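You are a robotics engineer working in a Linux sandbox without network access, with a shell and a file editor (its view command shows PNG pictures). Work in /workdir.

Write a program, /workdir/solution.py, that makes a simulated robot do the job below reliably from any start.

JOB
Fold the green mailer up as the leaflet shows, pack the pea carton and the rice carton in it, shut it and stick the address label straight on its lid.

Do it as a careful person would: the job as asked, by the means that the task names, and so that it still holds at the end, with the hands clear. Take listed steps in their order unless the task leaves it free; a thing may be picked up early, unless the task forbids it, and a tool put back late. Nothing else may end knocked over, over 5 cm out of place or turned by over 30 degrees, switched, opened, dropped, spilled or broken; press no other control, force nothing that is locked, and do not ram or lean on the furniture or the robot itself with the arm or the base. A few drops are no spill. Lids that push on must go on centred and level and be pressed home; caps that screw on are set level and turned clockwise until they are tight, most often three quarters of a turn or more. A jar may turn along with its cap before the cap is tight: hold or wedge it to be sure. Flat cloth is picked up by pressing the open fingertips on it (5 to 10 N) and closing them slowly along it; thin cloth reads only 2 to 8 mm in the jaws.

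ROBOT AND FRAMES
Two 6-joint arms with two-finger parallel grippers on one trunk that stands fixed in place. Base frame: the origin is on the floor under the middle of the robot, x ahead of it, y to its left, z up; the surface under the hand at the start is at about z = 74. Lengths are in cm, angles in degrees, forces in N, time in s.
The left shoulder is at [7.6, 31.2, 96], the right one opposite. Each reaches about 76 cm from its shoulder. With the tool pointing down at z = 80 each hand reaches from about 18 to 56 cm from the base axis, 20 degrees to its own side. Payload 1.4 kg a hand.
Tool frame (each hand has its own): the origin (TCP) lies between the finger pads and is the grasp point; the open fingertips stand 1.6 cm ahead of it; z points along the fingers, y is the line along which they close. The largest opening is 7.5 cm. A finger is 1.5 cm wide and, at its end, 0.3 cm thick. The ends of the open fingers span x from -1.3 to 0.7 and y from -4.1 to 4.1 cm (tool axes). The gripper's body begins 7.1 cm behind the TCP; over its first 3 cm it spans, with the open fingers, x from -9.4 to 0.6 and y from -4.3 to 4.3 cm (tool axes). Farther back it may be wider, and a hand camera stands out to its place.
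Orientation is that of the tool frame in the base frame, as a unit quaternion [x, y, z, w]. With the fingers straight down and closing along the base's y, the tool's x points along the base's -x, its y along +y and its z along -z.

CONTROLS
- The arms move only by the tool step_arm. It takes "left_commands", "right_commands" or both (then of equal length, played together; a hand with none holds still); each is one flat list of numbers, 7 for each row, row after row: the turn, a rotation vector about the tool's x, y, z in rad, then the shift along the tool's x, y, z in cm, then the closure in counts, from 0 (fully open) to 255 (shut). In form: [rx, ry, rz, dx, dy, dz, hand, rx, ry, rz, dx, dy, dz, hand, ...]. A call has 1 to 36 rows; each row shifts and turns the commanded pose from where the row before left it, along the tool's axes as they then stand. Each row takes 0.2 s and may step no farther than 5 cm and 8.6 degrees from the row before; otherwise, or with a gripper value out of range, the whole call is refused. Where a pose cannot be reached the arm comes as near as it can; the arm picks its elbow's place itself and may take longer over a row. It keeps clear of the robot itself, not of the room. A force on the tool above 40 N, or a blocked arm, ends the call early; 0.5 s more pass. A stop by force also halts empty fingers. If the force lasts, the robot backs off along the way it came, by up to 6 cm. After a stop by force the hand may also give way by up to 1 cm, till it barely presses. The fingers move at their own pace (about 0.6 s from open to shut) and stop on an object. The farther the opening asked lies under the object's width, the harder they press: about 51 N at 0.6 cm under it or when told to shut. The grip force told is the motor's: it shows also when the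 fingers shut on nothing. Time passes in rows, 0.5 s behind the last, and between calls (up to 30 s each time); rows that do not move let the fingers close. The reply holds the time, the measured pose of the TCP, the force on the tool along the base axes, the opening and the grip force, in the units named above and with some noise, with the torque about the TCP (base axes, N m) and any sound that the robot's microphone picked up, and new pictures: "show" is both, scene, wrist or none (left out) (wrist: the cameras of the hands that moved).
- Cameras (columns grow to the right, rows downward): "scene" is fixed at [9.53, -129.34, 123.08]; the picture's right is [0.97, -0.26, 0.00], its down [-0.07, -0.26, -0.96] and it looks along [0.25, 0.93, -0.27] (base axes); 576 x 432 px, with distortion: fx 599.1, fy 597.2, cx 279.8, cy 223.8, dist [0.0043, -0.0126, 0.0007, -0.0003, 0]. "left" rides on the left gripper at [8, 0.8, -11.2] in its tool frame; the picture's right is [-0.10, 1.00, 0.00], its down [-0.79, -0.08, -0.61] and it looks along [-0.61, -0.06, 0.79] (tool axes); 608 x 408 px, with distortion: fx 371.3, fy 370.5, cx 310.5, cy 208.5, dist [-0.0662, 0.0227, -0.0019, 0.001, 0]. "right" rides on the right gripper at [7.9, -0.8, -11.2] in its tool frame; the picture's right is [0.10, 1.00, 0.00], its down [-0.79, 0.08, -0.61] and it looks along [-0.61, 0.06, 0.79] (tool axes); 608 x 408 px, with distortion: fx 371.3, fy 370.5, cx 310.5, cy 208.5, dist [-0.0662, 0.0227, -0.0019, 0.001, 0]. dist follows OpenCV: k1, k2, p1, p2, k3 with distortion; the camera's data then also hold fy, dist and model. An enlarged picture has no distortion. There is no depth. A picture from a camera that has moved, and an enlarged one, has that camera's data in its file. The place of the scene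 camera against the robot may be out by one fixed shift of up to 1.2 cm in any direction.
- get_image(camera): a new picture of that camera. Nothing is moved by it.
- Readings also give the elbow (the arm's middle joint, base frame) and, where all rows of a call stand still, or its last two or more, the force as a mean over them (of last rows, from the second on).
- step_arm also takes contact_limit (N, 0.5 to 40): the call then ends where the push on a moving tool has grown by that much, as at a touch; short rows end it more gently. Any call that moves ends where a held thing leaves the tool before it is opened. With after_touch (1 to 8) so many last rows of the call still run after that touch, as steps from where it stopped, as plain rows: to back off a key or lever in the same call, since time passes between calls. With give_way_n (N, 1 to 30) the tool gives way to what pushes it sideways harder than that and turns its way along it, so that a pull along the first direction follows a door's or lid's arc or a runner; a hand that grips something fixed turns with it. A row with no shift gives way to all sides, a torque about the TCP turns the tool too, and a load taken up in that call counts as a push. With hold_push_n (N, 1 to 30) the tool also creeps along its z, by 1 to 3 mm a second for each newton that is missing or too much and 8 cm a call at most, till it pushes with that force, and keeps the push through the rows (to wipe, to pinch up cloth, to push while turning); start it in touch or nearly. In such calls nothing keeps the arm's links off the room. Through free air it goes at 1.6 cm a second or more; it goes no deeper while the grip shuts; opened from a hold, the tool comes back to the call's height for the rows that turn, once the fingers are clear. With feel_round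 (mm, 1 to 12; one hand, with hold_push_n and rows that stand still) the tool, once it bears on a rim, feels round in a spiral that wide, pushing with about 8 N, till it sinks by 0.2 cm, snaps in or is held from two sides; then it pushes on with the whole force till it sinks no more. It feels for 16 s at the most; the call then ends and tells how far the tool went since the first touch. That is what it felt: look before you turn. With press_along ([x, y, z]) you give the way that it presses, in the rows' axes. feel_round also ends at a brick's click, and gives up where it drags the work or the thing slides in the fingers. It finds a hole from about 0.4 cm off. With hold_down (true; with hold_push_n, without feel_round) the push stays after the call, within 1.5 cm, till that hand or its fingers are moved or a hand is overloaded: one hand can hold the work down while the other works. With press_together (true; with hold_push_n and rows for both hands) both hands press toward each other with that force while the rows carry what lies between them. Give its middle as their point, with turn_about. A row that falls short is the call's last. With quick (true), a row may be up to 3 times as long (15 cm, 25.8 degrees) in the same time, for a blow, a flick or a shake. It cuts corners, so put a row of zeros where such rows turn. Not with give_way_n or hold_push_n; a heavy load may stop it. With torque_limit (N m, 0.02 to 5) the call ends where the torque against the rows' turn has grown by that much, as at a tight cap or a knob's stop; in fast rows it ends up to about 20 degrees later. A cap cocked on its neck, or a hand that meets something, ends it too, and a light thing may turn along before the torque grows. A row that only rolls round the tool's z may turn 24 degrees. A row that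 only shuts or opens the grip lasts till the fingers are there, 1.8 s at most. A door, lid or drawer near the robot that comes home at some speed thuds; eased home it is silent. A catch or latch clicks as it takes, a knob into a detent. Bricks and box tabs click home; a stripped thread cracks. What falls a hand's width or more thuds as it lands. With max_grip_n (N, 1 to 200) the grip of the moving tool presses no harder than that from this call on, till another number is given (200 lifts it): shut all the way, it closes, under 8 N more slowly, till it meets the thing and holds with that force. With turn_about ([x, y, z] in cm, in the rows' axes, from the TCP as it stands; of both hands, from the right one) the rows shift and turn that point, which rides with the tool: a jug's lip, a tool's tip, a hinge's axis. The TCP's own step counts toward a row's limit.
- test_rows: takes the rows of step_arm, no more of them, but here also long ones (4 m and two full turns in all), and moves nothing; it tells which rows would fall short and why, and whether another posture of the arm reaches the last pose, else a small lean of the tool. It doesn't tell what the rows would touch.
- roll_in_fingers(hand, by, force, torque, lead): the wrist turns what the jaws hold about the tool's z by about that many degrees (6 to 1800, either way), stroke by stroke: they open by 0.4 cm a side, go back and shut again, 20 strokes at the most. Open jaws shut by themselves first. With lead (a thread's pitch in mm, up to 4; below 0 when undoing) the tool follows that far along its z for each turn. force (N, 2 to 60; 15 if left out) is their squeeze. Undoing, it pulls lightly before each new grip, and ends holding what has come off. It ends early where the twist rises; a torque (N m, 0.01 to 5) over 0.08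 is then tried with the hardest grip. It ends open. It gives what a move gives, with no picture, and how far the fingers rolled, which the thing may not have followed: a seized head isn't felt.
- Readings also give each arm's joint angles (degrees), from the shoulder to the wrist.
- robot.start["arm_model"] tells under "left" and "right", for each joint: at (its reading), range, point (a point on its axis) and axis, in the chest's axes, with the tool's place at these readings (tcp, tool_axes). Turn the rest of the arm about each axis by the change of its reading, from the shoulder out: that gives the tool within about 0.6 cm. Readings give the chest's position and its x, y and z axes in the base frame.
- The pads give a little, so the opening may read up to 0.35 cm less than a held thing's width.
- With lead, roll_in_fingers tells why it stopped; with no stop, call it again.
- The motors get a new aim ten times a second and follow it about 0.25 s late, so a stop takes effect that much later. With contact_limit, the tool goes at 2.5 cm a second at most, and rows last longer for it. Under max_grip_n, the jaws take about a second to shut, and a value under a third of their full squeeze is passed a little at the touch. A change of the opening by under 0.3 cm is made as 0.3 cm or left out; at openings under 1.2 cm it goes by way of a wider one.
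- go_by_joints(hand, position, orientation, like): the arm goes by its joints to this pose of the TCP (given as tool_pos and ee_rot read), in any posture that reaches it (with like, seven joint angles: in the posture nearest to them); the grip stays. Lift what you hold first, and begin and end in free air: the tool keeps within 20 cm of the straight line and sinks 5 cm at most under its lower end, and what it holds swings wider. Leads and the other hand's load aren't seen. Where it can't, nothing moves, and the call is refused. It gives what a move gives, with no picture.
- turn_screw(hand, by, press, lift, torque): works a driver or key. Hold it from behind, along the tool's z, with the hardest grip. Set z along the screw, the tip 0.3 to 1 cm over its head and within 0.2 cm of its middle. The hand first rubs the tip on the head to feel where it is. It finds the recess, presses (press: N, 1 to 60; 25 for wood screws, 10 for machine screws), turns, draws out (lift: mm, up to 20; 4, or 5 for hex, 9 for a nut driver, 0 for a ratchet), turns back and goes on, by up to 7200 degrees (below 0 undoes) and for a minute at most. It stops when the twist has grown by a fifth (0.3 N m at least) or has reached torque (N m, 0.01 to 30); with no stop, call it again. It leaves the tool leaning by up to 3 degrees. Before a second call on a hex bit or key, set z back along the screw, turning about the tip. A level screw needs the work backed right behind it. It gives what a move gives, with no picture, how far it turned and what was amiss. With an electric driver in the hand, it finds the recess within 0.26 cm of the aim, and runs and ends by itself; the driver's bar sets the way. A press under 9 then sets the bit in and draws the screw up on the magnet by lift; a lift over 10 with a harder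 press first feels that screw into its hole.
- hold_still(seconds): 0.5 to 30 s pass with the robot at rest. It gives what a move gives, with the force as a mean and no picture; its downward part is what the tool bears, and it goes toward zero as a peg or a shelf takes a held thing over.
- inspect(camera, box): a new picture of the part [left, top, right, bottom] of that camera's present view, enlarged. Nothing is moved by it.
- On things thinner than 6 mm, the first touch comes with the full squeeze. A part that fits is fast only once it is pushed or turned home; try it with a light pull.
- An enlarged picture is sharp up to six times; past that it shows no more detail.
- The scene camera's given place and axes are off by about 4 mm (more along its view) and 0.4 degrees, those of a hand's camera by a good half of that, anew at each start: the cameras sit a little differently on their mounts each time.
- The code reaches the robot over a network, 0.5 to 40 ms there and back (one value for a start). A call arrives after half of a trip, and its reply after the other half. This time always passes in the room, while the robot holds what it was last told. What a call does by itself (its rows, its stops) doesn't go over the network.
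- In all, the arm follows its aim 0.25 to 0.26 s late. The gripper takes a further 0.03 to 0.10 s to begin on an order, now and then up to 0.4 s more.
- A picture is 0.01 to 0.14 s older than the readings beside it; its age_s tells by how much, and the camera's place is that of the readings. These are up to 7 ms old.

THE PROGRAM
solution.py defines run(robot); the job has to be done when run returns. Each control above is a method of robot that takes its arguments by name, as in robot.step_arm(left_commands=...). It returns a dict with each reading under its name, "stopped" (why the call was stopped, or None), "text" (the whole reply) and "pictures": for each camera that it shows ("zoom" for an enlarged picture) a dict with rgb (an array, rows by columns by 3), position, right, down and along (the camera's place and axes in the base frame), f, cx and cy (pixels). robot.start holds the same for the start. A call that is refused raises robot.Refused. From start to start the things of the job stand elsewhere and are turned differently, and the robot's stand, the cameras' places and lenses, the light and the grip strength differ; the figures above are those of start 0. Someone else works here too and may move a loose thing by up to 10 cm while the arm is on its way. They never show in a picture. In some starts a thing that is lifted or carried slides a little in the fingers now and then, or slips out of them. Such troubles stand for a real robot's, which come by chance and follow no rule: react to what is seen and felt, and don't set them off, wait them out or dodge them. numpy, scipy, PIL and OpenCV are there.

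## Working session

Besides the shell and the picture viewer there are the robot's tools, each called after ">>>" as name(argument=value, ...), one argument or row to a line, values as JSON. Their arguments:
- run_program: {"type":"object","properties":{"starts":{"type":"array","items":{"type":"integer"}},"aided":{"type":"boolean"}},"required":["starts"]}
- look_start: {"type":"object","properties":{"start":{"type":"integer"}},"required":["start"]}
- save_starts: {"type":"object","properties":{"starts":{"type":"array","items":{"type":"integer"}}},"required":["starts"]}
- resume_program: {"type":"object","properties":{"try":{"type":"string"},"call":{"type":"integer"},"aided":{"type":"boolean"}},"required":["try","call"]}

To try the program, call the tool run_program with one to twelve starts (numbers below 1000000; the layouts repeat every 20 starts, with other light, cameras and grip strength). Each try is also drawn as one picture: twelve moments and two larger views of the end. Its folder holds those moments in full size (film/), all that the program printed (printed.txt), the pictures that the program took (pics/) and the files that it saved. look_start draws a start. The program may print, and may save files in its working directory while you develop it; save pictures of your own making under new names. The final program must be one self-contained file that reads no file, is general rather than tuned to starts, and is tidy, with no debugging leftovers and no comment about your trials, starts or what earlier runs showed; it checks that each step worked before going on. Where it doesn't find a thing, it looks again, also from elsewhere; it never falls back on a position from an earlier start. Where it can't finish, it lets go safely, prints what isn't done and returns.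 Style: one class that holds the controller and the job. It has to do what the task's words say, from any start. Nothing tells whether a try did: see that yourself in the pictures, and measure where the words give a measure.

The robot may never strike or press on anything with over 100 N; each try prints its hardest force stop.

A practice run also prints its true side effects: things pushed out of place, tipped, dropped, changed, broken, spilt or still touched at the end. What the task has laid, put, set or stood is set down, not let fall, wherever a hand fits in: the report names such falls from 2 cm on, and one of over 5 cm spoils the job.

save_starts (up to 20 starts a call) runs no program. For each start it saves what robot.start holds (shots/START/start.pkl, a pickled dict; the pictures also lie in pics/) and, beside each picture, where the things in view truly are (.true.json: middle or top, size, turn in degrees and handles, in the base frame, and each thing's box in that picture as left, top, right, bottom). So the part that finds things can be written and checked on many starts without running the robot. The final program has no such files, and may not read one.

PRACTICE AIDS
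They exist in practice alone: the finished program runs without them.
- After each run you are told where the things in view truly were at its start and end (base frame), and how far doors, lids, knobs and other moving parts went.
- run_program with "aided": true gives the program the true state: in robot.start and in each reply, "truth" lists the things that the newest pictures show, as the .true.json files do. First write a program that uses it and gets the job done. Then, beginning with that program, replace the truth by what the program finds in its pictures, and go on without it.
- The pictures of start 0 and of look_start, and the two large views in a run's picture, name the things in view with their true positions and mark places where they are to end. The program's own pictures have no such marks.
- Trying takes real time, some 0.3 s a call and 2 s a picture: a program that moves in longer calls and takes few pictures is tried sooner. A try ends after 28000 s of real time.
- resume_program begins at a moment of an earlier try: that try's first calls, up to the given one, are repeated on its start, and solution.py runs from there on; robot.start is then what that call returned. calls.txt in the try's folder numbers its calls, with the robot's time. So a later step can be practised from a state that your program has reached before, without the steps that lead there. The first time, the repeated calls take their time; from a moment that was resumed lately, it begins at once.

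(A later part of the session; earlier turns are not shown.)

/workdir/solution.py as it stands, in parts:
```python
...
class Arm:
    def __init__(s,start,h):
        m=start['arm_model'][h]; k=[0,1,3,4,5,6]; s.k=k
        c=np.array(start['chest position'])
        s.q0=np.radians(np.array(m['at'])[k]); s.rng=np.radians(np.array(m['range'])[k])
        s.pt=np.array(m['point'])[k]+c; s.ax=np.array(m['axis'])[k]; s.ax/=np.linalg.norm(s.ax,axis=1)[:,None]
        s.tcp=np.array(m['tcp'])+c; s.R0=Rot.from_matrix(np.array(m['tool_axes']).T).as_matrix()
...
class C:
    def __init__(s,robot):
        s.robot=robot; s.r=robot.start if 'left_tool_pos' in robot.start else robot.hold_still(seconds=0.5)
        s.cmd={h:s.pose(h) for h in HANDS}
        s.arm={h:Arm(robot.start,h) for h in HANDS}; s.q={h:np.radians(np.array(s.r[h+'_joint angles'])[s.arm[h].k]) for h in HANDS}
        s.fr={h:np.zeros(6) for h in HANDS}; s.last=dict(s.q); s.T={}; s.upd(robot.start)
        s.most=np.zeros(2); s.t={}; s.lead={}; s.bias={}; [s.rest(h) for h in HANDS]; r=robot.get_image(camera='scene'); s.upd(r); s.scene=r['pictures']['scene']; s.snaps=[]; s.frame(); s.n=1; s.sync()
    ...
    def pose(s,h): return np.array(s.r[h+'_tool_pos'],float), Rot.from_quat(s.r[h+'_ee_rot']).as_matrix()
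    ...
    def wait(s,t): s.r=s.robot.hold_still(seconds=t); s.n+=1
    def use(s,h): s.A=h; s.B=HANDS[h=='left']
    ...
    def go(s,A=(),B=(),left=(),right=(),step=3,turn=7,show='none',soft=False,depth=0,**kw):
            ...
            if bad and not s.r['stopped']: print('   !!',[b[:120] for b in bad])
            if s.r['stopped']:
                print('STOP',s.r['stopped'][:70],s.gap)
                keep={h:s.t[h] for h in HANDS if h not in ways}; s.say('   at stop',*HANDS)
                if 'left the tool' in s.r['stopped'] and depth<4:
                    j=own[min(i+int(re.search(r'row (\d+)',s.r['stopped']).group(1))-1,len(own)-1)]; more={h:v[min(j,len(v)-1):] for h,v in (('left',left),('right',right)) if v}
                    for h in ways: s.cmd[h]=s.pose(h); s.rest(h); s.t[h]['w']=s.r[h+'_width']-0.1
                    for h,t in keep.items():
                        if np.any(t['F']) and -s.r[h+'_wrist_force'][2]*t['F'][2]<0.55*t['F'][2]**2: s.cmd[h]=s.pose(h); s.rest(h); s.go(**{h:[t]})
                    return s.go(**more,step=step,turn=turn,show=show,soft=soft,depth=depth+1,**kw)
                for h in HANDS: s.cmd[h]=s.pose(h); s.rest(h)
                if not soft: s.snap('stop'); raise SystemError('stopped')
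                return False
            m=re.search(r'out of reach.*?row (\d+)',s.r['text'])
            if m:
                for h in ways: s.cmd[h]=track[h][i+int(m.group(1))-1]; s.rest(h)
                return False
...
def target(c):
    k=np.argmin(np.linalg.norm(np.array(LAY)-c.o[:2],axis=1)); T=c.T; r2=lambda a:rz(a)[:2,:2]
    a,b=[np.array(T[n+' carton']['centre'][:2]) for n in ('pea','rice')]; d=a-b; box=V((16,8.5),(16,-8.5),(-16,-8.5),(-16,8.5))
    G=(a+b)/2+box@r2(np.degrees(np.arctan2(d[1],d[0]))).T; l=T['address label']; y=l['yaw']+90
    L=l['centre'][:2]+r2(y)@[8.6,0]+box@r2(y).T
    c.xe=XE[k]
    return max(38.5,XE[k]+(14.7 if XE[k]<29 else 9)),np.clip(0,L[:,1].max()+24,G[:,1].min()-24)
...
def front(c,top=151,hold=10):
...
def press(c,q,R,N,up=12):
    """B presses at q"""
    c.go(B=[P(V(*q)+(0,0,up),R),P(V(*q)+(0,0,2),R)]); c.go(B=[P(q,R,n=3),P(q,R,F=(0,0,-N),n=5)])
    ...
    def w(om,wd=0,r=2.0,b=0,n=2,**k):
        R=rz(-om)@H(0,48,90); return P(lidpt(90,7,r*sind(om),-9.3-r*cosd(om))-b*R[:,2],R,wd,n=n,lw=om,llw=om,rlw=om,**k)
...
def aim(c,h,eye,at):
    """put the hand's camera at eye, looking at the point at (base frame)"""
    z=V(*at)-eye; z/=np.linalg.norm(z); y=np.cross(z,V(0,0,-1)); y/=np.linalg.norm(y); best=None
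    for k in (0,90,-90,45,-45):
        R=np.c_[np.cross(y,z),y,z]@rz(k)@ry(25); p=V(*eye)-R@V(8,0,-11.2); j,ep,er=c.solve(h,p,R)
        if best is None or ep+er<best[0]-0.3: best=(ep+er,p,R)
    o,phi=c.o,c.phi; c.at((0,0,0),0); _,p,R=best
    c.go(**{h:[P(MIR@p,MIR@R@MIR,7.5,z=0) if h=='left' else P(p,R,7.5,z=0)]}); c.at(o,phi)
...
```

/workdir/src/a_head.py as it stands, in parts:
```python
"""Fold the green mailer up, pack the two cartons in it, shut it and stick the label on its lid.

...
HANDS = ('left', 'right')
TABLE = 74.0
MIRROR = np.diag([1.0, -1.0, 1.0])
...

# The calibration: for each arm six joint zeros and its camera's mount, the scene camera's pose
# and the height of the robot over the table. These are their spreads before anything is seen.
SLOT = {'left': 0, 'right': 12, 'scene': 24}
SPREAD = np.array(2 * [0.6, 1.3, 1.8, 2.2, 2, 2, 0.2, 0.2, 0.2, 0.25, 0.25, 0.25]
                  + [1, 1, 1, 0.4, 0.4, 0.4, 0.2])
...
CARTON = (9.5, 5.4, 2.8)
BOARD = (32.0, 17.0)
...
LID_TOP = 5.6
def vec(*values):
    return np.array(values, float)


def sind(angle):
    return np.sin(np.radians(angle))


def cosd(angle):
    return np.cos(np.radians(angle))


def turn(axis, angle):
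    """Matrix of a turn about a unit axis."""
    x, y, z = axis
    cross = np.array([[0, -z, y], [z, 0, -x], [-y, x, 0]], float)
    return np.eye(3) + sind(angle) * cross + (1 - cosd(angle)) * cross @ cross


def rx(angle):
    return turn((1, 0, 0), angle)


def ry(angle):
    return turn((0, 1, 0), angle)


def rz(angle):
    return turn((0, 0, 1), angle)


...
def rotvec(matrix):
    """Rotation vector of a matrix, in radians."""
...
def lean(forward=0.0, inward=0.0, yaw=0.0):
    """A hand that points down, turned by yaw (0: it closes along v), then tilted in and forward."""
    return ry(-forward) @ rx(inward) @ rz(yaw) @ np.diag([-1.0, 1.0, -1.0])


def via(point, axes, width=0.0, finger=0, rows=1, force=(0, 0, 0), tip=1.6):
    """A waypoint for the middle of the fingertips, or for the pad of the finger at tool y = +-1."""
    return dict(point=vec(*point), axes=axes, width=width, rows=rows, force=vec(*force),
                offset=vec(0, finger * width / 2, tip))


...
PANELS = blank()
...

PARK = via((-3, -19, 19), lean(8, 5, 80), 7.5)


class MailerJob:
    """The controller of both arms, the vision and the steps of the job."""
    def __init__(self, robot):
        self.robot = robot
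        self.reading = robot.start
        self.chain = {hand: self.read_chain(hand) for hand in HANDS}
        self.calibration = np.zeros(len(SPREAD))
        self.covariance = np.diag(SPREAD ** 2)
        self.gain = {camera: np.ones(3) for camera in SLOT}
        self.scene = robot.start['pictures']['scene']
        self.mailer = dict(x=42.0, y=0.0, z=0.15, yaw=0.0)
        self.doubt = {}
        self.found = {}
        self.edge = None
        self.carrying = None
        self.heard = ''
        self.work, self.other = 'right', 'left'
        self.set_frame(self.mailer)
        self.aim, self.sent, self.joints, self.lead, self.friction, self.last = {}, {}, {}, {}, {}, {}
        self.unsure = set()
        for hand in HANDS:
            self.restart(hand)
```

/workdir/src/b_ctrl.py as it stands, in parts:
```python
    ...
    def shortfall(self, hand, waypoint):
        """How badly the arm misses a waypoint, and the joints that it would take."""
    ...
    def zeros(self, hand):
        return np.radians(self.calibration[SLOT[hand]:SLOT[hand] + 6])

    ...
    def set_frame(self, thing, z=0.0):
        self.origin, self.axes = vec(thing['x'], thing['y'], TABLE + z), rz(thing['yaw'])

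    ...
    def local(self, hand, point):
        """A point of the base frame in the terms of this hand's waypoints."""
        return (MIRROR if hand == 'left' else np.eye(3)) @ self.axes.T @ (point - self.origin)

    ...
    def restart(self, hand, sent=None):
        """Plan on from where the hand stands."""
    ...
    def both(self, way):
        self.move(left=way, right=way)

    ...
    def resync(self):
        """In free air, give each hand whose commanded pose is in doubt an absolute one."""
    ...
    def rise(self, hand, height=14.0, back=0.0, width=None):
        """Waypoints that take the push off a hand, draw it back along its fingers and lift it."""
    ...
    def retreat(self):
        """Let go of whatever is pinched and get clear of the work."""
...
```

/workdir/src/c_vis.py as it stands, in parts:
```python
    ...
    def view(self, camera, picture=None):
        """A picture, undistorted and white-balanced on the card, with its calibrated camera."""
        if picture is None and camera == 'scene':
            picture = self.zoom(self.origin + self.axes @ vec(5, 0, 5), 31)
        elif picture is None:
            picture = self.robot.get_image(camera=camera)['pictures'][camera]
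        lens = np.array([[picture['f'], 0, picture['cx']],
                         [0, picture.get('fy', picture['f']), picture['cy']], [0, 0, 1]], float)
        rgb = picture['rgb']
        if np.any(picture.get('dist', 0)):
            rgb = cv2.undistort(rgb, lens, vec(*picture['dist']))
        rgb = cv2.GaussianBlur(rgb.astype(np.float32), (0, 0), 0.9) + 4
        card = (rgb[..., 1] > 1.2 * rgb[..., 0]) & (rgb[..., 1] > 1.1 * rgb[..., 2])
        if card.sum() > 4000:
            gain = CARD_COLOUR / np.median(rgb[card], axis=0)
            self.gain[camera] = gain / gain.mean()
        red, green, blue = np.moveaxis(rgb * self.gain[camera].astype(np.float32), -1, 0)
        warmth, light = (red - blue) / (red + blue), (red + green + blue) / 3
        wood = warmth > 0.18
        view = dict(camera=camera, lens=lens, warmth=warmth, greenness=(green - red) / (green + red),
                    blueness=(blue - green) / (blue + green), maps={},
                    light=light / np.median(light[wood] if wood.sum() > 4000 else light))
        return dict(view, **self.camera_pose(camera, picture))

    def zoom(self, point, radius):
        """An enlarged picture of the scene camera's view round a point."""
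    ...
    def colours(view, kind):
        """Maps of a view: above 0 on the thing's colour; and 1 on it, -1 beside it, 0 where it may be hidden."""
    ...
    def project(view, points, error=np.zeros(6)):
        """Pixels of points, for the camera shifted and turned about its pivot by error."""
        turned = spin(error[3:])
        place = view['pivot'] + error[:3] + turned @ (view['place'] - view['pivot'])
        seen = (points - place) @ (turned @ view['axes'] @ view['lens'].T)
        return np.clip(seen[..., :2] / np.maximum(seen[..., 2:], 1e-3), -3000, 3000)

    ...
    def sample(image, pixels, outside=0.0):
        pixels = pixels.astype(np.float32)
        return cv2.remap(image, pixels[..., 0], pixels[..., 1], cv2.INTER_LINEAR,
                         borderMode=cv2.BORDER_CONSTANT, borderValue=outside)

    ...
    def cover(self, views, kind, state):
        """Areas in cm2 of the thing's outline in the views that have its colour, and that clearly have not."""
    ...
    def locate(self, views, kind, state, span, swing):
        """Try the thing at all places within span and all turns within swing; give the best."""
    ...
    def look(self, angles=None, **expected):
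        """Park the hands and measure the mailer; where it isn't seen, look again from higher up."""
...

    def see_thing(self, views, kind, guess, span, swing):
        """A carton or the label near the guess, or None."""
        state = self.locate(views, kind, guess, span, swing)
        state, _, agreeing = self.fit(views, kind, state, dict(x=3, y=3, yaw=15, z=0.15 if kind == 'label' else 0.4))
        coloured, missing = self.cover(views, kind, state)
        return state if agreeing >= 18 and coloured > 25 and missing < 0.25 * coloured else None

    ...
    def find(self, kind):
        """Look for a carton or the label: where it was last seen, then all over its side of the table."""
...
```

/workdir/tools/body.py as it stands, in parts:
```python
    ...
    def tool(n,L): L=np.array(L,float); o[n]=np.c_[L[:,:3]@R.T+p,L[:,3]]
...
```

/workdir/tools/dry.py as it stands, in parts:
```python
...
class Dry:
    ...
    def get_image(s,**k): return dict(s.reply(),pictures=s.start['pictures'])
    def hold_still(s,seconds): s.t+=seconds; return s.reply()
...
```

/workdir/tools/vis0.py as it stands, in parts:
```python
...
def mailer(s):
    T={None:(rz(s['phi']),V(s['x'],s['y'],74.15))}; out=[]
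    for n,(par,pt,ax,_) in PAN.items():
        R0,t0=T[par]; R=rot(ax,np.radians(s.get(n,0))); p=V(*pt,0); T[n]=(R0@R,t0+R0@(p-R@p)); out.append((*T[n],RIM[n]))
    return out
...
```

```bash
cd /workdir/src; python3 - <<'E'
s=open('a_head.py').read()
s=s.replace("PARK = via((-3, -19, 19), lean(8, 5, 80), 7.5)\n","""# Where a hand waits: with its camera over the mailer, or out of the other hand's way.
PARK = via((-3, -19, 19), lean(8, 5, 80), 7.5)
ASIDE = via((-4, -25, 17), lean(10, 16, 75), 7.5)
""")
open('a_head.py','w').write(s)
s=open('c_vis.py').read()
s=s.replace('''    def see_thing(self''','''    def glance(self, angles=None, **expected):
        """Measure the mailer from where the hands are; keep its last pose if it is hidden."""
        self.mailer.update(expected)
        self.see_mailer([self.view(self.work), self.view('scene')], angles or {}, 3, 6)

    def see_thing(self''')
open('c_vis.py','w').write(s)
E
cat > d_fold.py <<'E'
    # ------------------------------------------------------------------ getting ready

    def survey(self):
        """Calibrate arms and cameras on the flat blank, and find the table's edge and the other things."""
        views = [self.view(camera, self.robot.start['pictures'][camera]) for camera in SLOT]
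        self.mailer = self.locate(views, 'mailer', self.mailer, 24, 180)
        self.resync()
        seen = 0
        for point, axes in (((-6, -16, 21), lean(0, 0, 0)), ((1, -17, 17), lean(28, 12, -50)),
                            ((-3, -17, 14), lean(8, 20, -10)), ((-2, -16, 15), lean(22, 0, 50)),
                            ((1, -19, 13), lean(0, 22, 95)), ((-7, -19, 21), lean(0, 0, 90))):
            self.set_frame(dict(x=np.clip(self.mailer['x'], 38, 44), y=np.clip(self.mailer['y'], -8, 8), yaw=0))
            self.both([via(point, axes, 7.5), via(point, axes, 7.5, rows=2)])
            views = [self.view(camera) for camera in SLOT]
            seen += self.see_mailer(views, {}, learn=True) or self.see_mailer(views, {}, 24, 180, learn=True)
        if seen < 3:
            raise RuntimeError('the blank is not to be seen')
        self.edge = self.find_table_edge([self.view(hand) for hand in HANDS])
        for kind in ('pea', 'rice', 'label'):
            self.find(kind)

    def work_place(self):
        """Where the blank has to lie: in reach, between the two boards, with room for a finger in front."""
        pea, rice, label = (self.found[kind] for kind in ('pea', 'rice', 'label'))

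        def half_width(yaw):
            return (BOARD[0] * abs(sind(yaw)) + BOARD[1] * abs(cosd(yaw))) / 2

        row = np.degrees(np.arctan2(pea['y'] - rice['y'], pea['x'] - rice['x']))
        left = (pea['y'] + rice['y']) / 2 - half_width(row) - 24
        right = label['y'] + 10.15 * sind(label['yaw']) + half_width(label['yaw']) + 24
        y = np.clip(0, right, left) if right < left else (right + left) / 2
        return max(38.5, self.edge + (14.7 if self.edge < 28.6 else 9)), y

    def drag(self, x, y, push=13.0):
        """Press on both ends of the blank and slide it to (x, y), square to the robot."""
        start, yaw = vec(self.mailer['x'], self.mailer['y'], TABLE), self.mailer['yaw']
        end_yaw = yaw - np.clip(1.08 * yaw, -65, 65)
        self.set_frame(dict(x=0, y=0, yaw=0))
        begin, shift, axes = {}, {}, {}
        for hand, side in zip(HANDS, (1, -1)):
            spot = vec(side * np.clip(yaw / 6, -3.5, 3.5), side * 18.3, 0.3)
            begin[hand] = start + rz(yaw) @ spot
            shift[hand] = vec(x, y, TABLE) + rz(end_yaw) @ spot - begin[hand]
            tilt = vec(3 - np.clip(3 * (29 - begin[hand][0]), 0, 18), 4)
            for point in (begin[hand], begin[hand] + shift[hand]):
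                way = (self.local(hand, point) - self.local(hand, self.chain[hand]['points'][0]))[:2]
                tilt += way / np.linalg.norm(way) * np.clip(2.2 * (np.linalg.norm(way) - 47), 0, 45) / 2
            axes[hand] = lean(*tilt, 90)

        def at(hand, point, up=0.0, rows=1, force=(0, 0, 0)):
            return via(self.local(hand, point) + (0, 0, up), axes[hand], rows=rows,
                       force=self.local(hand, self.origin + force))

        def tips():
            return {hand: vec(*self.local(hand, self.origin + self.tip(hand))[:2], TABLE + 0.3) for hand in HANDS}

        down = vec(0, 0, -push)
        self.move(**{hand: [at(hand, begin[hand], 15), at(hand, begin[hand], 2)] for hand in HANDS})
        self.move(**{hand: [at(hand, begin[hand], rows=3), at(hand, begin[hand], rows=4, force=down)]
                     for hand in HANDS})
        goal = {hand: tip + shift[hand] for hand, tip in tips().items()}
        friction = dict.fromkeys(HANDS, 0.5)
        for _ in range(45):
            now = tips()
            middle, span, wanted = sum(now.values()) / 2, now['left'] - now['right'], goal['left'] - goal['right']
            angle = np.arctan2(np.cross(span, wanted)[2], span @ wanted)
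            way = {hand: sum(goal.values()) / 2 - middle + angle * np.cross((0, 0, 1), now[hand] - middle)
                   for hand in HANDS}
            length = {hand: np.linalg.norm(way[hand]) + 1e-6 for hand in HANDS}
            far = max(length.values())
            if far < 0.9:
                break
            part = min(1, 2 / far)
            self.move(**{hand: [at(hand, now[hand] + part * way[hand], rows=3, force=down + friction[hand] * push
                                   * way[hand] / max(length[hand], far / 2))] for hand in HANDS})
            for hand, tip in tips().items():
                missing = 0.6 * part * length[hand] + 0.2 - (tip - now[hand]) @ way[hand] / length[hand]
                friction[hand] = np.clip(friction[hand] + 0.06 * missing, 0.3, 0.9)
        self.move(**{hand: [at(hand, tip, rows=3, force=down), at(hand, tip, rows=2), at(hand, tip, 4, rows=2),
                            at(hand, tip, 14)] for hand, tip in tips().items()})
        self.mailer.update(x=x, y=y, yaw=end_yaw)

    def place_blank(self, attempt):
        x, y = self.work_place()

        def placed(slack):
            return (abs(self.mailer['x'] - x) < slack and abs(self.mailer['y'] - y) < 1.5 * slack
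                    and abs(self.mailer['yaw']) < 3 * slack)

        self.look()
        if not placed(1.1):
            self.drag(x, y)
            self.look()
        return placed(1.2 + 0.3 * attempt)

    # ------------------------------------------------------------------ front and back wall

    def lift_front_edge(self, arc):
        """With the back wall held down, push on the blank's front edge and lift it by friction."""
        def push(angle, force, lift):
            return force * vec(cosd(angle), 0.2, -sind(angle)) + lift * vec(sind(angle), 0, cosd(angle))

        for forward, inward, force in ((3, 0, 6), (3, -4, 7), (0, 0, 8), (4, 4, 7), (6, -2, 6), (-2, -7, 8)):
            def raised(angle, rows):
                return via(arc(angle), lean(forward - 0.5 * angle, inward, 90), 7, 1, rows, push(angle, force, 2))

            axes = lean(forward, inward, 90)
            self.move([via(arc(0) + (-1.55, 0, 1.2), axes, 7, 1), via(arc(0) - (1.15, 0, 0), axes, 7, 1, 3, (0, 0, -3)),
                       via(arc(0), axes, 7, 1, 4, (force + 2, 0.2 * force, -3)),
                       via(arc(0), axes, 7, 1, 2, (force, 0.2 * force, -1))])
            start = self.tip()[0]
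            holds = start < -10.2
            for angles, rows, limit in (((4, 9, 14), 4, 1.6), ((21, 27, 33), 3, 4.2)):
                if holds:
                    self.move([raised(angle, rows) for angle in angles])
                    holds = self.tip()[0] - start < limit
            if holds:
                self.move([via(arc(22), lean(-7, inward, 90), 7, 1, 2, push(20, 3, 0)),
                           via(arc(13), lean(0, inward, 90), 7, 1, 2), via(arc(12, 19.5), lean(10, inward, 90), 7, 1, 2)])
                return True
            self.move([via(self.tip() + (0, 0, 1), axes, 7, 1), via(arc(0) + (-1.55, 0, 4), axes, 7, 1)])
            self.glance()
        return False

    def raise_front(self, attempt):
        """Tip the base up about the back crease, pinch the front wall and fold it as the base comes down."""
        self.use('right' if self.mailer['y'] > 1 else 'left')
        overhangs = self.mailer['x'] - self.edge < 11.5

        def arc(angle, radius=17.6, v=-4.5):
            return vec(6.15 - radius * cosd(angle), v, radius * sind(angle))

        def scoop(angle, depth, width=6.0, rows=2):
            point = arc(angle, v=-6.5) + depth * vec(cosd(angle + 8), 0, -sind(angle + 8)) - (0.1, 0, 0.1)
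            return via(point, lean(np.interp(angle, (10, 35, 76), (25, 34, 6)), 45, 90), width, 1, rows,
                       (2 * sind(angle), 0, 2 * cosd(angle)))

        def wall(base, angle, push, width=0.0, rows=2, back=0.0):
            axes = lean(90 - angle, 45, 90)
            point = arc(base, 12.3, -6.5) + vec(-2.7 * cosd(angle), 0, 0.15 + 2.7 * sind(angle)) - back * axes[:, 2]
            return via(point, axes, width, rows=rows, force=(0, 0, -push))

        holding = lean(2 + 2 * max(0, self.mailer['x'] - 41), 32, 70)
        self.move([via((-13, -10.5, 12), lean(3, 0, 90), 7, 1), via((-13, -4.5, 2.5), lean(3, 0, 90), 7, 1)],
                  [via((10.3, -12.5, 14), holding), via((10.3, -4.5, 7), holding)])
        self.press(self.other, (10.3, -4.5, 0.3), holding, 18, 5)
        if not overhangs and self.mailer.get('back', 0) < 20 and not self.lift_front_edge(arc):
            self.retreat()
            return False
        z, axes = -0.9 if overhangs else 0.9, lean(25, 45, 90)
        self.move([via((-12.7, -7.5, 7), lean(15, 30, 90), 6, 1), via((-12.7, -6.5, z), axes, 6, 1),
                   via((-10.2, -6.5, z), axes, 6, 1, 3)]
                  + [scoop(*step) for step in ((15, 1.8), (25, 2.2), (36, 2.6), (48, 2.7), (62, 2.7))])
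        self.move([scoop(62, 2.7, 0, 5), scoop(62, 2.7, 0), scoop(76, 2.7, 0, 4)])
        if self.width() > 0.1:
            self.wait(8)
            self.move([wall(60, 72, 0), wall(48, 60, 0)])
            self.move(other=self.rise(self.other, 7) + [ASIDE])
            self.move([wall(*step) for step in ((38, 60, 3), (28, 65, 4), (17, 70, 4), (7, 75, 4), (0, 80, 5), (0, 90, 5),
                                                (0, 100, 4), (0, 112, 4), (0, 100, 3), (0, 80, 1))]
                      + [wall(0, 75, 1, 4, 4), wall(0, 75, 0, 4, back=8)])
            self.mailer.update(front=62, back=36)
        else:
            self.retreat()
        self.look({'back': (0, 50), 'front': (0, 90)})
        return self.mailer['front'] > 40

    def feel_height(self, hand, point, axes):
        """Touch the base at a point; give how much higher than the card the fingertip then reads."""
        self.press(hand, point, axes, 9)
        return self.tip(hand)[2] - point[2]

    def flatten(self, hand, sign, top, axes, height, beside=lambda angle: {}):
        """Push the front (sign -1) or back (+1) wall down over the base until it is folded by top."""
        angle, force = 138, 5.0
        for _ in range(12):
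            point = vec(sign * (6.15 + 4.1 * cosd(angle) + 0.3 * sind(angle)), -5,
                        0.15 + 4.1 * sind(angle) - 0.25 * cosd(angle) + height)
            self.move(**{hand: [via(point, axes, rows=3, force=force * vec(-0.3 * sign, 0, -0.95))]}, **beside(angle))
            u, _, z = self.tip(hand) * (-sign, 1, 1) + (6.15, 0, -height - 0.15)
            reached = 180 - np.degrees(np.arctan2(z, u) - np.arcsin(0.36 / max(np.hypot(z, u), 0.4)))
            if reached > top - 1:
                break
            angle = min(angle + 5, top)
            force += np.clip(0.2 * (angle - reached), 0.7, 2)

    def fold_front(self, attempt):
        """Fold the front wall far past upright, so that it springs back to upright."""
        def axes(angle):
            return lean(np.interp(angle, (60, 140), (25, 15)), 25, 90)

        def push(angle, force, radius=4.2):
            point = vec(-6.15 - radius * cosd(angle) - 0.4 * sind(angle), -5,
                        0.15 + radius * sind(angle) - 0.2 * cosd(angle) + height * np.clip((angle - 90) / 40, 0, 1))
            return via(point, axes(angle), rows=2, force=force * vec(sind(angle), 0, cosd(angle)))

        holding = lean(10, 32, 80)
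        self.move([via((-2.2, -8, 11), axes(150))], [via((2, -12.5, 14), holding)])
        self.press(self.other, (2, -6.5, 0.3), holding, 16)
        height = self.feel_height(self.work, vec(-2.2, -5, 0.3), axes(150))
        self.move([via((-2.2, -5, 1), axes(150), rows=2), via((-3, -5, 8), axes(120)), push(60, 0, 9), push(35, 0, 7),
                   push(40, 0)] + [push(angle, np.interp(angle, (55, 140), (0, 6))) for angle in (60, 80, 100, 115, 130)])
        self.flatten(self.work, -1, 158 + 3 * attempt, axes(150), height)
        self.wait(10)
        self.move([push(140, 4), push(120, 2), push(100, 0.5), push(80, 0), push(80, 0, 10)])
        self.move(other=self.rise(self.other))
        ears = {hand + ' front ear': -35 for hand in HANDS}
        self.look({'front': (40, 120), 'back': (10, 50), **dict.fromkeys(ears, (-60, 0))}, front=90, **ears)
        return self.mailer['front'] > 80

    def fold_back(self, attempt):
        """Pinch a lid wing, swing the lid forward with it and fold the back wall far past upright."""
        self.use('left')
        start = min(self.mailer['back'] + 2, 88)
        radius, outward = 12.5, 0.0

        def wing(angle, width=0.0, ahead=0.0, down=0.0, out=0.0, over=0.0, rows=2):
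            along, normal = vec(cosd(angle), 0, sind(angle)), vec(-sind(angle), 0, cosd(angle))
            bent = turn(along, -np.interp(angle, (40, 60, 85, 110, 148), (42, 25, 3, 0, -12)))
            point = vec(6.15, outward - 9.3 - out, 0.15) + radius * along + bent @ vec(0, -1.3, 0) + over * normal
            return via(point, bent @ lean(angle - 90, 70, 90), width, rows=rows, force=ahead * normal - down * along)

        holding, pressing = lean(14, 28, 80), lean(5, 28, 90)
        self.move([wing(start, 7.5, out=9, over=9), wing(start, 7.5, out=6, over=-0.8)], [via((-0.5, -8, 14), holding)])
        height = self.feel_height(self.other, vec(2.4, -5, 0.3), pressing)
        self.move(other=[via((2.4, -5, 0.3), pressing, rows=2), via((2.4, -5, 2), pressing)])
        self.press(self.other, (-0.5, -4, 0.3), holding, 15, 3)
        self.move([wing(start, 7.5, over=-0.8, rows=4), wing(start + 3, rows=5), wing(start + 3, rows=3)])
        if self.width() > 0.1:
            self.move([wing(angle, 0, np.interp(angle, (42, 65), (0, 2.3)), 2, rows=3)
                       for angle in (50, 60, 70, 80, 88) if angle > start + 3] + [wing(88, 0, 2.3, 7)])
            radius, outward = self.tip()[2] - 0.15, self.tip()[1] + 10.6
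            self.move([wing(88, 0, 2.3, 8)])
            self.move(other=self.rise(self.other, 6) + [via((-3.5, -20, 13), holding), via((-3.5, -28, 18), holding)])
            self.move([wing(angle, 0, 2.6, np.interp(angle, (90, 120, 147), (8, 7, 4)), rows=2 + (angle > 120))
                       for angle in (100, 110, 120, 128, 135, 142)])
            self.move(other=[via(point, pressing) for point in ((2.5, -14, 15), (2.5, -5, 8), (2.8, -5, 4.2))])
            self.flatten(self.other, 1, 156 + 3 * attempt, pressing, height,
                         lambda angle: {self.work: [wing(max(angle, 142), 0, 2, 3, rows=3)]})
            self.wait(10)
            self.move([wing(142, 0, 2.7, 4, rows=3)], [via((2.8, -5, 3.5), pressing, rows=3)]
                      + [via(point, pressing) for point in ((2.5, -5, 8), (2.5, -16, 15), (-2, -26, 18))])
            self.move([wing(angle, 0, force, 3, rows=4) for angle, force in ((135, 1.8), (120, 1.2), (105, 0.6), (92, 0))]
                      + [wing(92, 6, rows=4), wing(92, 6, out=8)])
            self.mailer.update({'back': 90, 'left back ear': -30, 'right back ear': -30})
        else:
            self.retreat()
        self.look({'back': (20, 110), 'front': (60, 110), 'left back ear': (-60, 0), 'right back ear': (-60, 0),
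                   'left wing': (0, 30)})
        return self.mailer['back'] > 80

    # ------------------------------------------------------------------ ears and side walls

    def hold_base(self, force, work):
        """The other hand holds the base down while the working hand starts on its way."""
        holding = lean(14, 28, 80)
        self.move(work, [via((-2.5, -17, 15), holding), via((-0.5, -8, 14), holding)])
        self.press(self.other, (-0.5, -4.2, 0.3), holding, force)

    def fold_ears(self, hand, attempt):
        """Sweep both ears of one side far in, so that they spring back to square."""
        self.use(hand)
        top = 150 + 4 * attempt

        def axes(sign, angle):
            if sign > 0:
                return lean(*[np.interp(angle, (35, 70, 100, 140), values)
                              for values in ((0, 20, 36, 40), (48, 48, 36, 32), (0, -20, -52, -72))])
            return lean(*[np.interp(angle, (0, 70, 120, 150), values)
                          for values in ((12, 24, 12, -4), (18, 30, 32, 30), (-76, -70, -76, -78))])

        def ear(sign, angle, z=1.6, force=1.2, radius=None):
            radius = radius or np.interp(angle, (0, 120), (3.2, 4.5))
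            point = (sign * (6.4 - radius * sind(angle) + 0.9 * cosd(angle)),
                     -10 - radius * cosd(angle) - 0.9 * sind(angle), z)
            return via(point, axes(sign, angle), rows=2, force=force * vec(-sign * cosd(angle), sind(angle), 0))

        self.hold_base(13, [via((-3, -19, 14), lean(14, 35, 40)), via((6, -24, 12), axes(1, 0))])
        self.move([via((12.3, -20, 4), axes(1, 0)), via((12.3, -12.7, 1.6), axes(1, 0))]
                  + [ear(1, angle) for angle in np.linspace(0, top, 8)])
        self.wait(8)
        self.move([ear(1, 120, force=0), ear(1, 95, force=0), ear(1, 70, 3, 0), ear(1, 60, 8, 0, 8)]
                  + [via(point, axes(-1, 0)) for point in ((-9, -19, 9), (-12.3, -13, 7), (-12.3, -12.7, 1.6))]
                  + [ear(-1, angle) for angle in np.linspace(0, top, 8)])
        self.wait(8)
        self.move([ear(-1, 120, force=0), ear(-1, 100, 2.5, 0), ear(-1, 80, 5, 0, 4), ear(-1, 70, 10, 0, 7)])
        self.move(self.rise(self.work), self.rise(self.other))
        ears = {hand + ' front ear': 85, hand + ' back ear': 85}
        self.look({**dict.fromkeys(ears, (-40, 110)), 'back': (70, 100), 'front': (60, 100)}, **ears)
        return all(self.mailer[name] > 45 for name in ears)

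    def raise_side(self):
        """Lift a side's edge by friction, pinch its inner wall and pull the outer wall up with it."""
        def along(angle):
            return vec(0, -cosd(angle), sind(angle))

        def normal(angle):
            return vec(0, sind(angle), cosd(angle))

        def at(outer, inner, radius):
            return vec(-1, -10.3, 0.15) + 5.5 * along(outer) + radius * along(outer + inner)

        def pinch(outer, inner, width=0.0, radius=2.9, rows=2, finger=0, force=0.0):
            return via(at(outer, inner, radius), rx(90 - outer - inner) @ lean(31), width, finger, rows,
                       force * normal(outer))

        for inward, forward, force in ((8, 15, 7), (4, 10, 7), (11, 14, 8), (1, 6, 8), (7, 19, 9), (-2, 10, 9)):
            def axes(angle):
                return rx(inward - 0.14 * angle) @ lean(np.interp(angle, (0, 70), (forward, 31)))

            def lifted(angle, rows):
                return via(at(min(angle / 4, 5), angle, 5.7) - (0, 0, 0.15), axes(angle), 5, -1, rows,
                           3 * normal(angle) - force * along(angle))

            self.move([via((-1, -22.9, 1.5), axes(0), 5, -1), via((-1, -22.6, 0), axes(0), 5, -1, 3, (0, 0, -3)),
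                       via((-1, -21.5, 0), axes(0), 5, -1, 4, (0, force + 1, -3)),
                       via((-1, -21.5, 0), axes(0), 5, -1, 2, (0, force, -1))])
            start = self.tip()[1]
            self.move([lifted(angle, 3) for angle in (8, 18, 30)])
            if self.tip()[1] - start > 1.9:
                self.move([via(self.tip() + (0, 0, 1), axes(20), 5, -1), via((-1, -23, 6), axes(0), 5, -1)])
                self.glance()
                continue
            self.move([lifted(angle, 2) for angle in (45, 60, 75, 82)]
                      + [via(at(0, 70, 5.9), axes(70), 5, -1, 2, -2 * along(70)),
                         via(at(0, 45, 7.2), rx(5) @ lean(28), 5, -1, 2), via(at(0, 20, 6.5), rx(25) @ lean(25), 5, -1),
                         via(at(0, 20, 3.4), rx(30) @ lean(28), 5, -1, 3)])
            self.move([pinch(0, 58, rows=5, finger=-1), pinch(0, 60, rows=3)])
            if self.width() > 0.1:
                self.move([pinch(*step, force=2) for step in ((12, 58), (25, 52), (45, 42), (65, 30), (86, 15))])
                self.wait(2)
                self.move([pinch(70, 15), pinch(58, 20, 4, rows=4), pinch(58, 20, 4, 8)])
                return True
            self.move([pinch(0, 60, 5, 8)])
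            self.glance()
        return False

    def square_walls(self):
        """Nudge the front and the back wall in until they stand upright."""
        pushing, pinching = lean(25, 15, 90), lean(-2, 62, 90)
        self.move([via(point, pushing) for point in ((-6, -16, 13), (-9, -7, 9), (-8.7, -5, 3.2))]
                  + [via((-6.8, -5, 3.2), pushing, rows=3), via((-6.5, -5, 3.2), pushing, rows=4, force=(4.5, 0, -0.5)),
                     via((-6.5, -5, 3.2), pushing, rows=3, force=(4.5, 0, -0.5)),
                     via((-8.7, -5, 3.2), pushing, rows=3), via((-9, -8, 9), pushing),
                     via((-2, -19, 14), lean(10, 45, 90), 6), via((6.3, -16, 14), pinching, 6),
                     via((6.3, -10.4, 12.3), pinching, 6)]
                  + [via((5.3, -10.4, 12.3), pinching, 0.9, rows=rows, force=(-1.5, 0, 0)) for rows in (5, 4)]
                  + [via((5.8, -10.4, 12.3), pinching, 5, rows=3), via((5.8, -17, 15), pinching, 5),
                     via((0, -22, 15), lean(8, 25, 40), 5)])

    def roll_side(self):
        """One finger stands the outer wall up, the other rolls the inner wall over and down into its slots."""
        def inner(v, z, inward, width, force=0.0):
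            return via((-1, v, z), rx(inward) @ lean(30), width, 1, 2, (0, force, 0))

        def outer(angle, inward, width, radius, force, down=0.0, rows=2):
            normal = vec(0, sind(angle), cosd(angle))
            point = vec(-1, -10.3, 0) + radius * vec(0, -cosd(angle), sind(angle)) - 0.3 * normal
            return via(point, rx(inward) @ lean(30), width, -1, rows, force * normal - (0, 0, down))

        def astride(z, width=0.0, down=0.0):
            return via((-1, -10, z), lean(30), width, rows=4, force=(0, 0, -down))

        self.move([inner(-19.5, 12, 25, 2), inner(-19.3, 7.2, 35, 2), inner(-14.5, 7.2, 48, 4, 1),
                   inner(-11.5, 7.2, 52, 6, 2), outer(42, 52, 6, 3.7, 3), outer(62, 52, 5.8, 3.5, 4),
                   outer(76, 50, 5.5, 3.2, 5), outer(88, 46, 5.3, 2.8, 5, 2)]
                  + [outer(88, *step, 4, 6, 3) for step in ((34, 5.2, 2.4), (20, 4.8, 2.3), (8, 4.2, 2.3), (0, 3.2, 2))])
        if self.tip()[2] > 3.7:
            self.move([via((-1, -10.45, 9), lean(30), 4, -1, 4)])
            return False
        self.heard = ''
        self.move([via((-1, -10.45, 1.3), lean(30), 2.9, -1, 4, (0, 1, -3)),
                   via((-1, -10.45, 1.3), lean(30), 2.9, -1, 2, (0, 1, -2)), astride(1.3), astride(1.3)])
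        self.move([astride(1.3), astride(0.4, down=12), astride(0.4, down=12)], grip=5)
        self.move([astride(0.8), astride(0.8, 2.5), astride(9, 2.5)], grip=200)
        return 'click' in self.heard

    def fold_side(self, hand, attempt):
        self.use(hand)
        wall, top, inner = (hand + name for name in (' wall', ' top', ' inner'))
        self.hold_base(16, [via((-1, -23, 15), rx(2) @ lean(8), 5, -1)])
        latched = False
        if self.mailer.get(wall, 0) > 25 or self.raise_side():
            if self.mailer.get(self.other + ' inner', 0) < 80:
                self.square_walls()
            latched = self.roll_side()
            self.mailer.update({wall: 90, top: 83, inner: 96} if latched else {wall: 45, top: 50, inner: 30})
        self.move(self.rise(self.work), self.rise(self.other))
        if latched:
            self.mailer.update({'front': 90, 'back': 90, hand + ' front ear': 90, hand + ' back ear': 90})
        self.look({wall: (0, 90), top: (0, 90), inner: (0, 100)})
        return self.mailer[wall] > 78 and (latched or self.mailer[top] + self.mailer[inner] > 150)

E
cat > e_pack.py <<'E'
    # ------------------------------------------------------------------ packing

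    def carton_grip(self, carton):
        """Set the frame under a carton, facing the way that the left hand takes it best; give the hand's axes."""
        choices = []
        for yaw in (carton['yaw'], carton['yaw'] + 180):
            self.set_frame(dict(carton, yaw=yaw), carton['z'] - CARTON[2] / 2)
            for roll in (0, 4, -4, 8, -8, 12, -12, 16, -16):
                axes = rx(roll) @ lean(30)
                misses = [self.shortfall('left', via(point, axes, tip=0)) for point in ((-1, 0, 2), (-2, 0, 10))]
                choices.append((30 * misses[0][0] + 8 * misses[1][0] + abs(roll) + 2 * abs(misses[0][1][5]), yaw, roll))
        _, yaw, roll = min(choices)
        self.set_frame(dict(carton, yaw=yaw), carton['z'] - CARTON[2] / 2)
        return rx(roll) @ lean(30)

    def pick_carton(self, kind):
        """Take a carton across its width and lift it; give its state as it lay, or None."""
        carton = self.find(kind)
        axes = self.carton_grip(carton)
        self.move([via((-3, 0, 15), axes, 7.5, tip=0), via((-1.5, 0, 7), axes, 7.5, rows=4, tip=0)])
        seen = self.see_thing([self.view('left')], kind, carton, 3, 15)
        if not seen or np.hypot(seen['x'] - carton['x'], seen['y'] - carton['y']) > 2.5:
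            self.move([via((-3, 0, 15), axes, 7.5, tip=0)])
            return None
        heading = np.degrees(np.arctan2(self.axes[1, 0], self.axes[0, 0]))
        self.set_frame(dict(seen, yaw=heading + (seen['yaw'] - heading + 90) % 180 - 90), seen['z'] - CARTON[2] / 2)
        self.move([via((-1, 0, 5.5), axes, 7.5, tip=0), via((-1, 0, 2), axes, 7.5, rows=4, tip=0)])
        self.move([via((-1, 0, 2), axes, rows=6, tip=0)], grip=25)
        if abs(self.width() - CARTON[1]) > 0.6:
            self.move([via((-1, 0, 2), axes, 7.5, rows=4, tip=0), via((-3, 0, 15), axes, 7.5, tip=0)], grip=200)
            return None
        self.carrying = kind
        self.move([via((-1, 0, 5), axes, rows=3, tip=0), via((-2, 0, 10.5), axes, tip=0)])
        return seen

    def carton_in_hand(self, kind):
        """How far along the fingers' plane the carried carton lies from where it was taken: shift and pitch."""
        middle = self.origin + self.axes @ MIRROR @ (self.tip() + (1, 0, -0.6))
        guess = dict(x=middle[0], y=middle[1], z=middle[2] - TABLE, yaw=self.mailer['yaw'])
        state, doubt, agreeing = self.fit([self.view(camera) for camera in SLOT], kind, guess,
                                          dict(x=1, y=0.4, z=0.8, yaw=3, pitch=10, roll=5))
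        if agreeing < 25 or doubt['pitch'] > 3 or doubt['x'] > 0.4:
            return np.zeros(3), 0.0
        shift = self.axes.T @ (vec(state['x'], state['y'], TABLE + state['z']) - middle)
        return np.clip(shift, -2, 2) * (1, 0, 1), np.clip(state['pitch'], -15, 15)

    def is_packed(self, kind):
        """Whether the carton's top shows inside the mailer."""
        patch = np.array([[(u, v, 3.1) for u in np.arange(-3, 3.1)] for v in np.arange(-8, 8.1, 0.5)])
        for hand in HANDS:
            view = self.view(hand)
            coloured = self.sample(self.colours(view, kind)[1], self.project(view, patch @ self.axes.T + self.origin))
            if (coloured > 0).sum() > 30:
                return True
        return False

    def pack(self, kind, v, attempt):
        self.use('left')
        if attempt and self.is_packed(kind):
            return True
        self.move([via((-3, -26, 19), lean(10, 0, 30), 7.5)], [ASIDE])
        if self.pick_carton(kind):
            self.set_frame(self.mailer)
            self.move([via((-2.5, -16, 11.5), lean(30), force=(0, 0, 1), tip=0),
                       via((-1.2, v, 10.5), lean(30), rows=3, force=(0, 0, 1), tip=0)])
            if abs(self.width() - CARTON[1]) < 0.6:
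                shift, pitch = self.carton_in_hand(kind)
                axes, offset = lean(30 + pitch), ry(-pitch) @ (vec(-1, 0, 0.6) - shift)

                def over(u, z, width=0.0, rows=3, force=0.0):
                    return via(vec(u, v, z) + offset, axes, width, rows=rows, force=(0, 0, force), tip=0)

                self.move([over(0, 7.7, force=1), over(0, 2.6, rows=5, force=1), over(0.4, 1.7, force=-2),
                           over(0.4, 1.7, rows=2, force=-2)])
                self.carrying = None
                self.move([over(0.4, 1.8, 6.5, 4), over(-0.5, 8.5, 6.5)], grip=200)
        self.carrying = None
        self.move(self.rise(self.work, 17, width=7.5), grip=200)
        self.look()
        return self.is_packed(kind)

    # ------------------------------------------------------------------ shutting

    @staticmethod
    def on_lid(opening, along, ahead, v):
        """A point so far along the lid and so far before its inside, with the lid open by an angle."""
        return vec(6.15 - along * cosd(opening) - ahead * sind(opening), v,
                   5.5 + along * sind(opening) - ahead * cosd(opening))

    def crease_wings(self, attempt):
        """Pinch both wings of the upright lid and turn them forward."""
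        def wing(angle, width=0.0, back=0.0, rows=2, down=0.0):
            axes = rz(-angle) @ lean(0, 48, 90)
            point = self.on_lid(90, 7, 2 * sind(angle), -9.3 - 2 * cosd(angle)) - back * axes[:, 2]
            return via(point, axes, width, rows=rows, force=(0, 0, -down))

        start = max(0.0, min(self.mailer.get(hand + ' wing', 0) for hand in HANDS))
        self.both([wing(start, 5, 9), wing(start, 5, 4), wing(start, 5, rows=3), wing(start, rows=4), wing(start)])
        self.both([wing(angle, down=2) for angle in np.linspace(start, 100, 6)[1:]])
        self.wait(2)
        self.both([wing(80), wing(62), wing(60, 4, rows=3), wing(60, 4, 6)])
        wings = {hand + ' wing': 54 for hand in HANDS}
        self.look(dict.fromkeys(wings, (0, 80)), **wings)
        return all(self.mailer[name] > 30 for name in wings)

    def hold_carton(self, work):
        """The other hand holds the packed box down by a carton while the working hand starts on its way."""
        holding = lean(18, 24, 80)
        self.move(work, [via((-5, -15, 16), holding), via((-3, -6.2, 13), holding)])
        self.press(self.other, (-2, -3.4, 3.1), holding, 14, 5)

    def fold_wing(self, hand, attempt):
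        """Squeeze a wing nearly flat against the lid, so that it springs back to square."""
        self.use(hand)

        def wing(angle, gap, force=0.0, radius=(2.6, 2.0, 3.0)[attempt % 3], out=0.0, rows=3):
            ahead = radius * sind(angle) - 0.15 * cosd(angle)
            point = self.on_lid(90, 7.2, ahead, -9.3 - radius * cosd(angle) - 0.15 * sind(angle) - out)
            return via(point, lean(0, 60, 90), ahead + 0.15 + gap, 1, rows, (0, force * sind(angle), 0))

        self.hold_carton([via((0, -24, 17), lean(5, 45, 90), 4)])
        self.move([wing(48, 1.3, out=8, rows=2), wing(48, 1.6, out=1.7, rows=2), wing(55, 1.6, rows=2),
                   wing(75, 1.5, 3.5), wing(95, 1.3, 6.5), wing(115, 0.8, 7), wing(135, 0.3, 7, 2.9),
                   wing(150, 0, 6, 3.2), wing(160, 0, 6, 3.2)], grip=20)
        squeezed = 0.7 < self.width() < 2.4
        self.wait(2)
        self.move([wing(140, 0.3, 3, 3.2), wing(115, 0.7, 2, 3.2), wing(95, 1.9, 0, 3.2),
                   wing(90, 1.9, 0, 3.2, 2.5, 2), wing(90, 1.9, 0, 3.2, 6, 2)], grip=200)
        self.move(other=self.rise(self.other))
        self.look({hand + ' wing': (40, 110)}, **{hand + ' wing': 90 if squeezed else 55})
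        return squeezed

    def crease_flap(self, attempt):
        """Pinch the tuck flap from the side and fold it forward, leaning the lid back meanwhile."""
        self.use('right' if self.mailer['y'] < -4 else 'left')

        def flap(angle, opening=90.0, width=0.0, out=0.0, rows=2, inward=0.0, back=0.0):
            point = self.on_lid(opening, 12 + 2.8 * cosd(angle), 2.8 * sind(angle), -6.2 - out)
            force = inward * vec(cosd(opening), 0, -sind(opening)) + back * vec(sind(opening), 0, cosd(opening))
            return via(point, ry(opening - angle - 90) @ lean(0, 50, 90), width, rows=rows, force=force)

        start = max(0.0, self.mailer.get('flap', 0))
        self.hold_carton([via((2, -22, 21), lean(0, 45, 90), 5)])
        self.move([flap(start, width=5, out=10), flap(start, width=5, out=4), flap(start, width=5, rows=3),
                   flap(start, rows=4), flap(start)])
        pinched = self.width() > 0.1
        if pinched:
            self.move([flap(start + part * (108 - start), 90 + 30 * part, inward=2, back=5 * min(1, 0.3 + 2 * part))
                       for part in np.linspace(0.15, 1, 6)])
            self.wait(3)
            self.move([flap(88, 108, back=1.5), flap(68, 94), flap(54, 86)])
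            start = 54
        self.move([flap(start, 88, 3, rows=4), flap(start, 88, 3, 6)])
        self.move(other=self.rise(self.other))
        self.look({'flap': (0, 80), 'lid': (-20, 20)}, flap=start)
        return pinched

    def shut_lid(self, attempt):
        """Astride the lid's ridge, bend the flap under and carry the lid down; the other hand presses it home."""
        def ridge(opening, angle, forward, width, inward=0.0, down=0.0, above=0.0):
            point = self.on_lid(opening, 12 + 3.3 * cosd(angle) + 0.15 * sind(angle) + above,
                                3.3 * sind(angle) - 0.15 * cosd(angle), -2)
            force = inward * vec(cosd(opening), 0, -sind(opening)) - down * vec(sind(opening), 0, cosd(opening))
            return via(point, lean(forward, 36, 90), width, 1, 3, force)

        self.move([via((0, -14, 25), lean(5, 40, 90), 4), ridge(90, 55, 0, 4, above=3.5), ridge(90, 55, 0, 4),
                   ridge(90, 75, 0, 4, 3), ridge(87, 90, 0, 4, 5)], [ASIDE])
        self.move([ridge(*step) for step in (
            (78, 96, 0, 4, 5.5, 1.5), (66, 102, 0, 3.9, 5.5, 2.3), (56, 110, 2, 3.7, 5, 2.3), (46, 118, 11, 3.45, 4, 2.3),
            (36, 120, 20, 3.45, 3, 2.3), (26, 120, 30, 3.45, 2.5, 2.3), (19, 120, 35, 3.45, 2, 2.3),
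            (14, 118, 36, 3.5, 2, 2.5))])
        pressing = lean(5, 36, 90)
        self.move(other=[via((-2, -13, 14), pressing), via((-2.5, -6.3, 10), pressing),
                         via((-2.5, -6.3, 7.6), pressing, rows=4, force=(0, 0, -2))])
        self.move(self.rise(self.work, 12, 3.5, 4.2) + [ASIDE])
        self.move(other=[via((-2.8, -6.3, LID_TOP), pressing, rows=rows, force=(0, 0, -15)) for rows in (6, 4)])
        self.move(other=self.rise(self.other))
        self.look({'lid': (0, 90), 'flap': (40, 100)}, lid=90, flap=90)
        return self.mailer['lid'] > 85

    # ------------------------------------------------------------------ label

    def peel_label(self):
        """Pinch the label's loose end and twist it off the feeder; give where its origin lies in the tool."""
        label = self.find('label')
        self.set_frame(label, label['z'])
        forward = next((angle for angle in (45, 40, 35, 30) if all(
            self.shortfall('right', via(point, lean(angle, 27, -90)))[0] < 0.6
            for point in ((-3.5, 0, -2), (-2.5, 0, 5)))), 25)
        axes, back = lean(forward, 27, -90), vec(-sind(forward), 0, cosd(forward))
        low = -1.4 * cosd(forward) / sind(forward)
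        width = min((1.4 - low) / sind(forward), 7.5)
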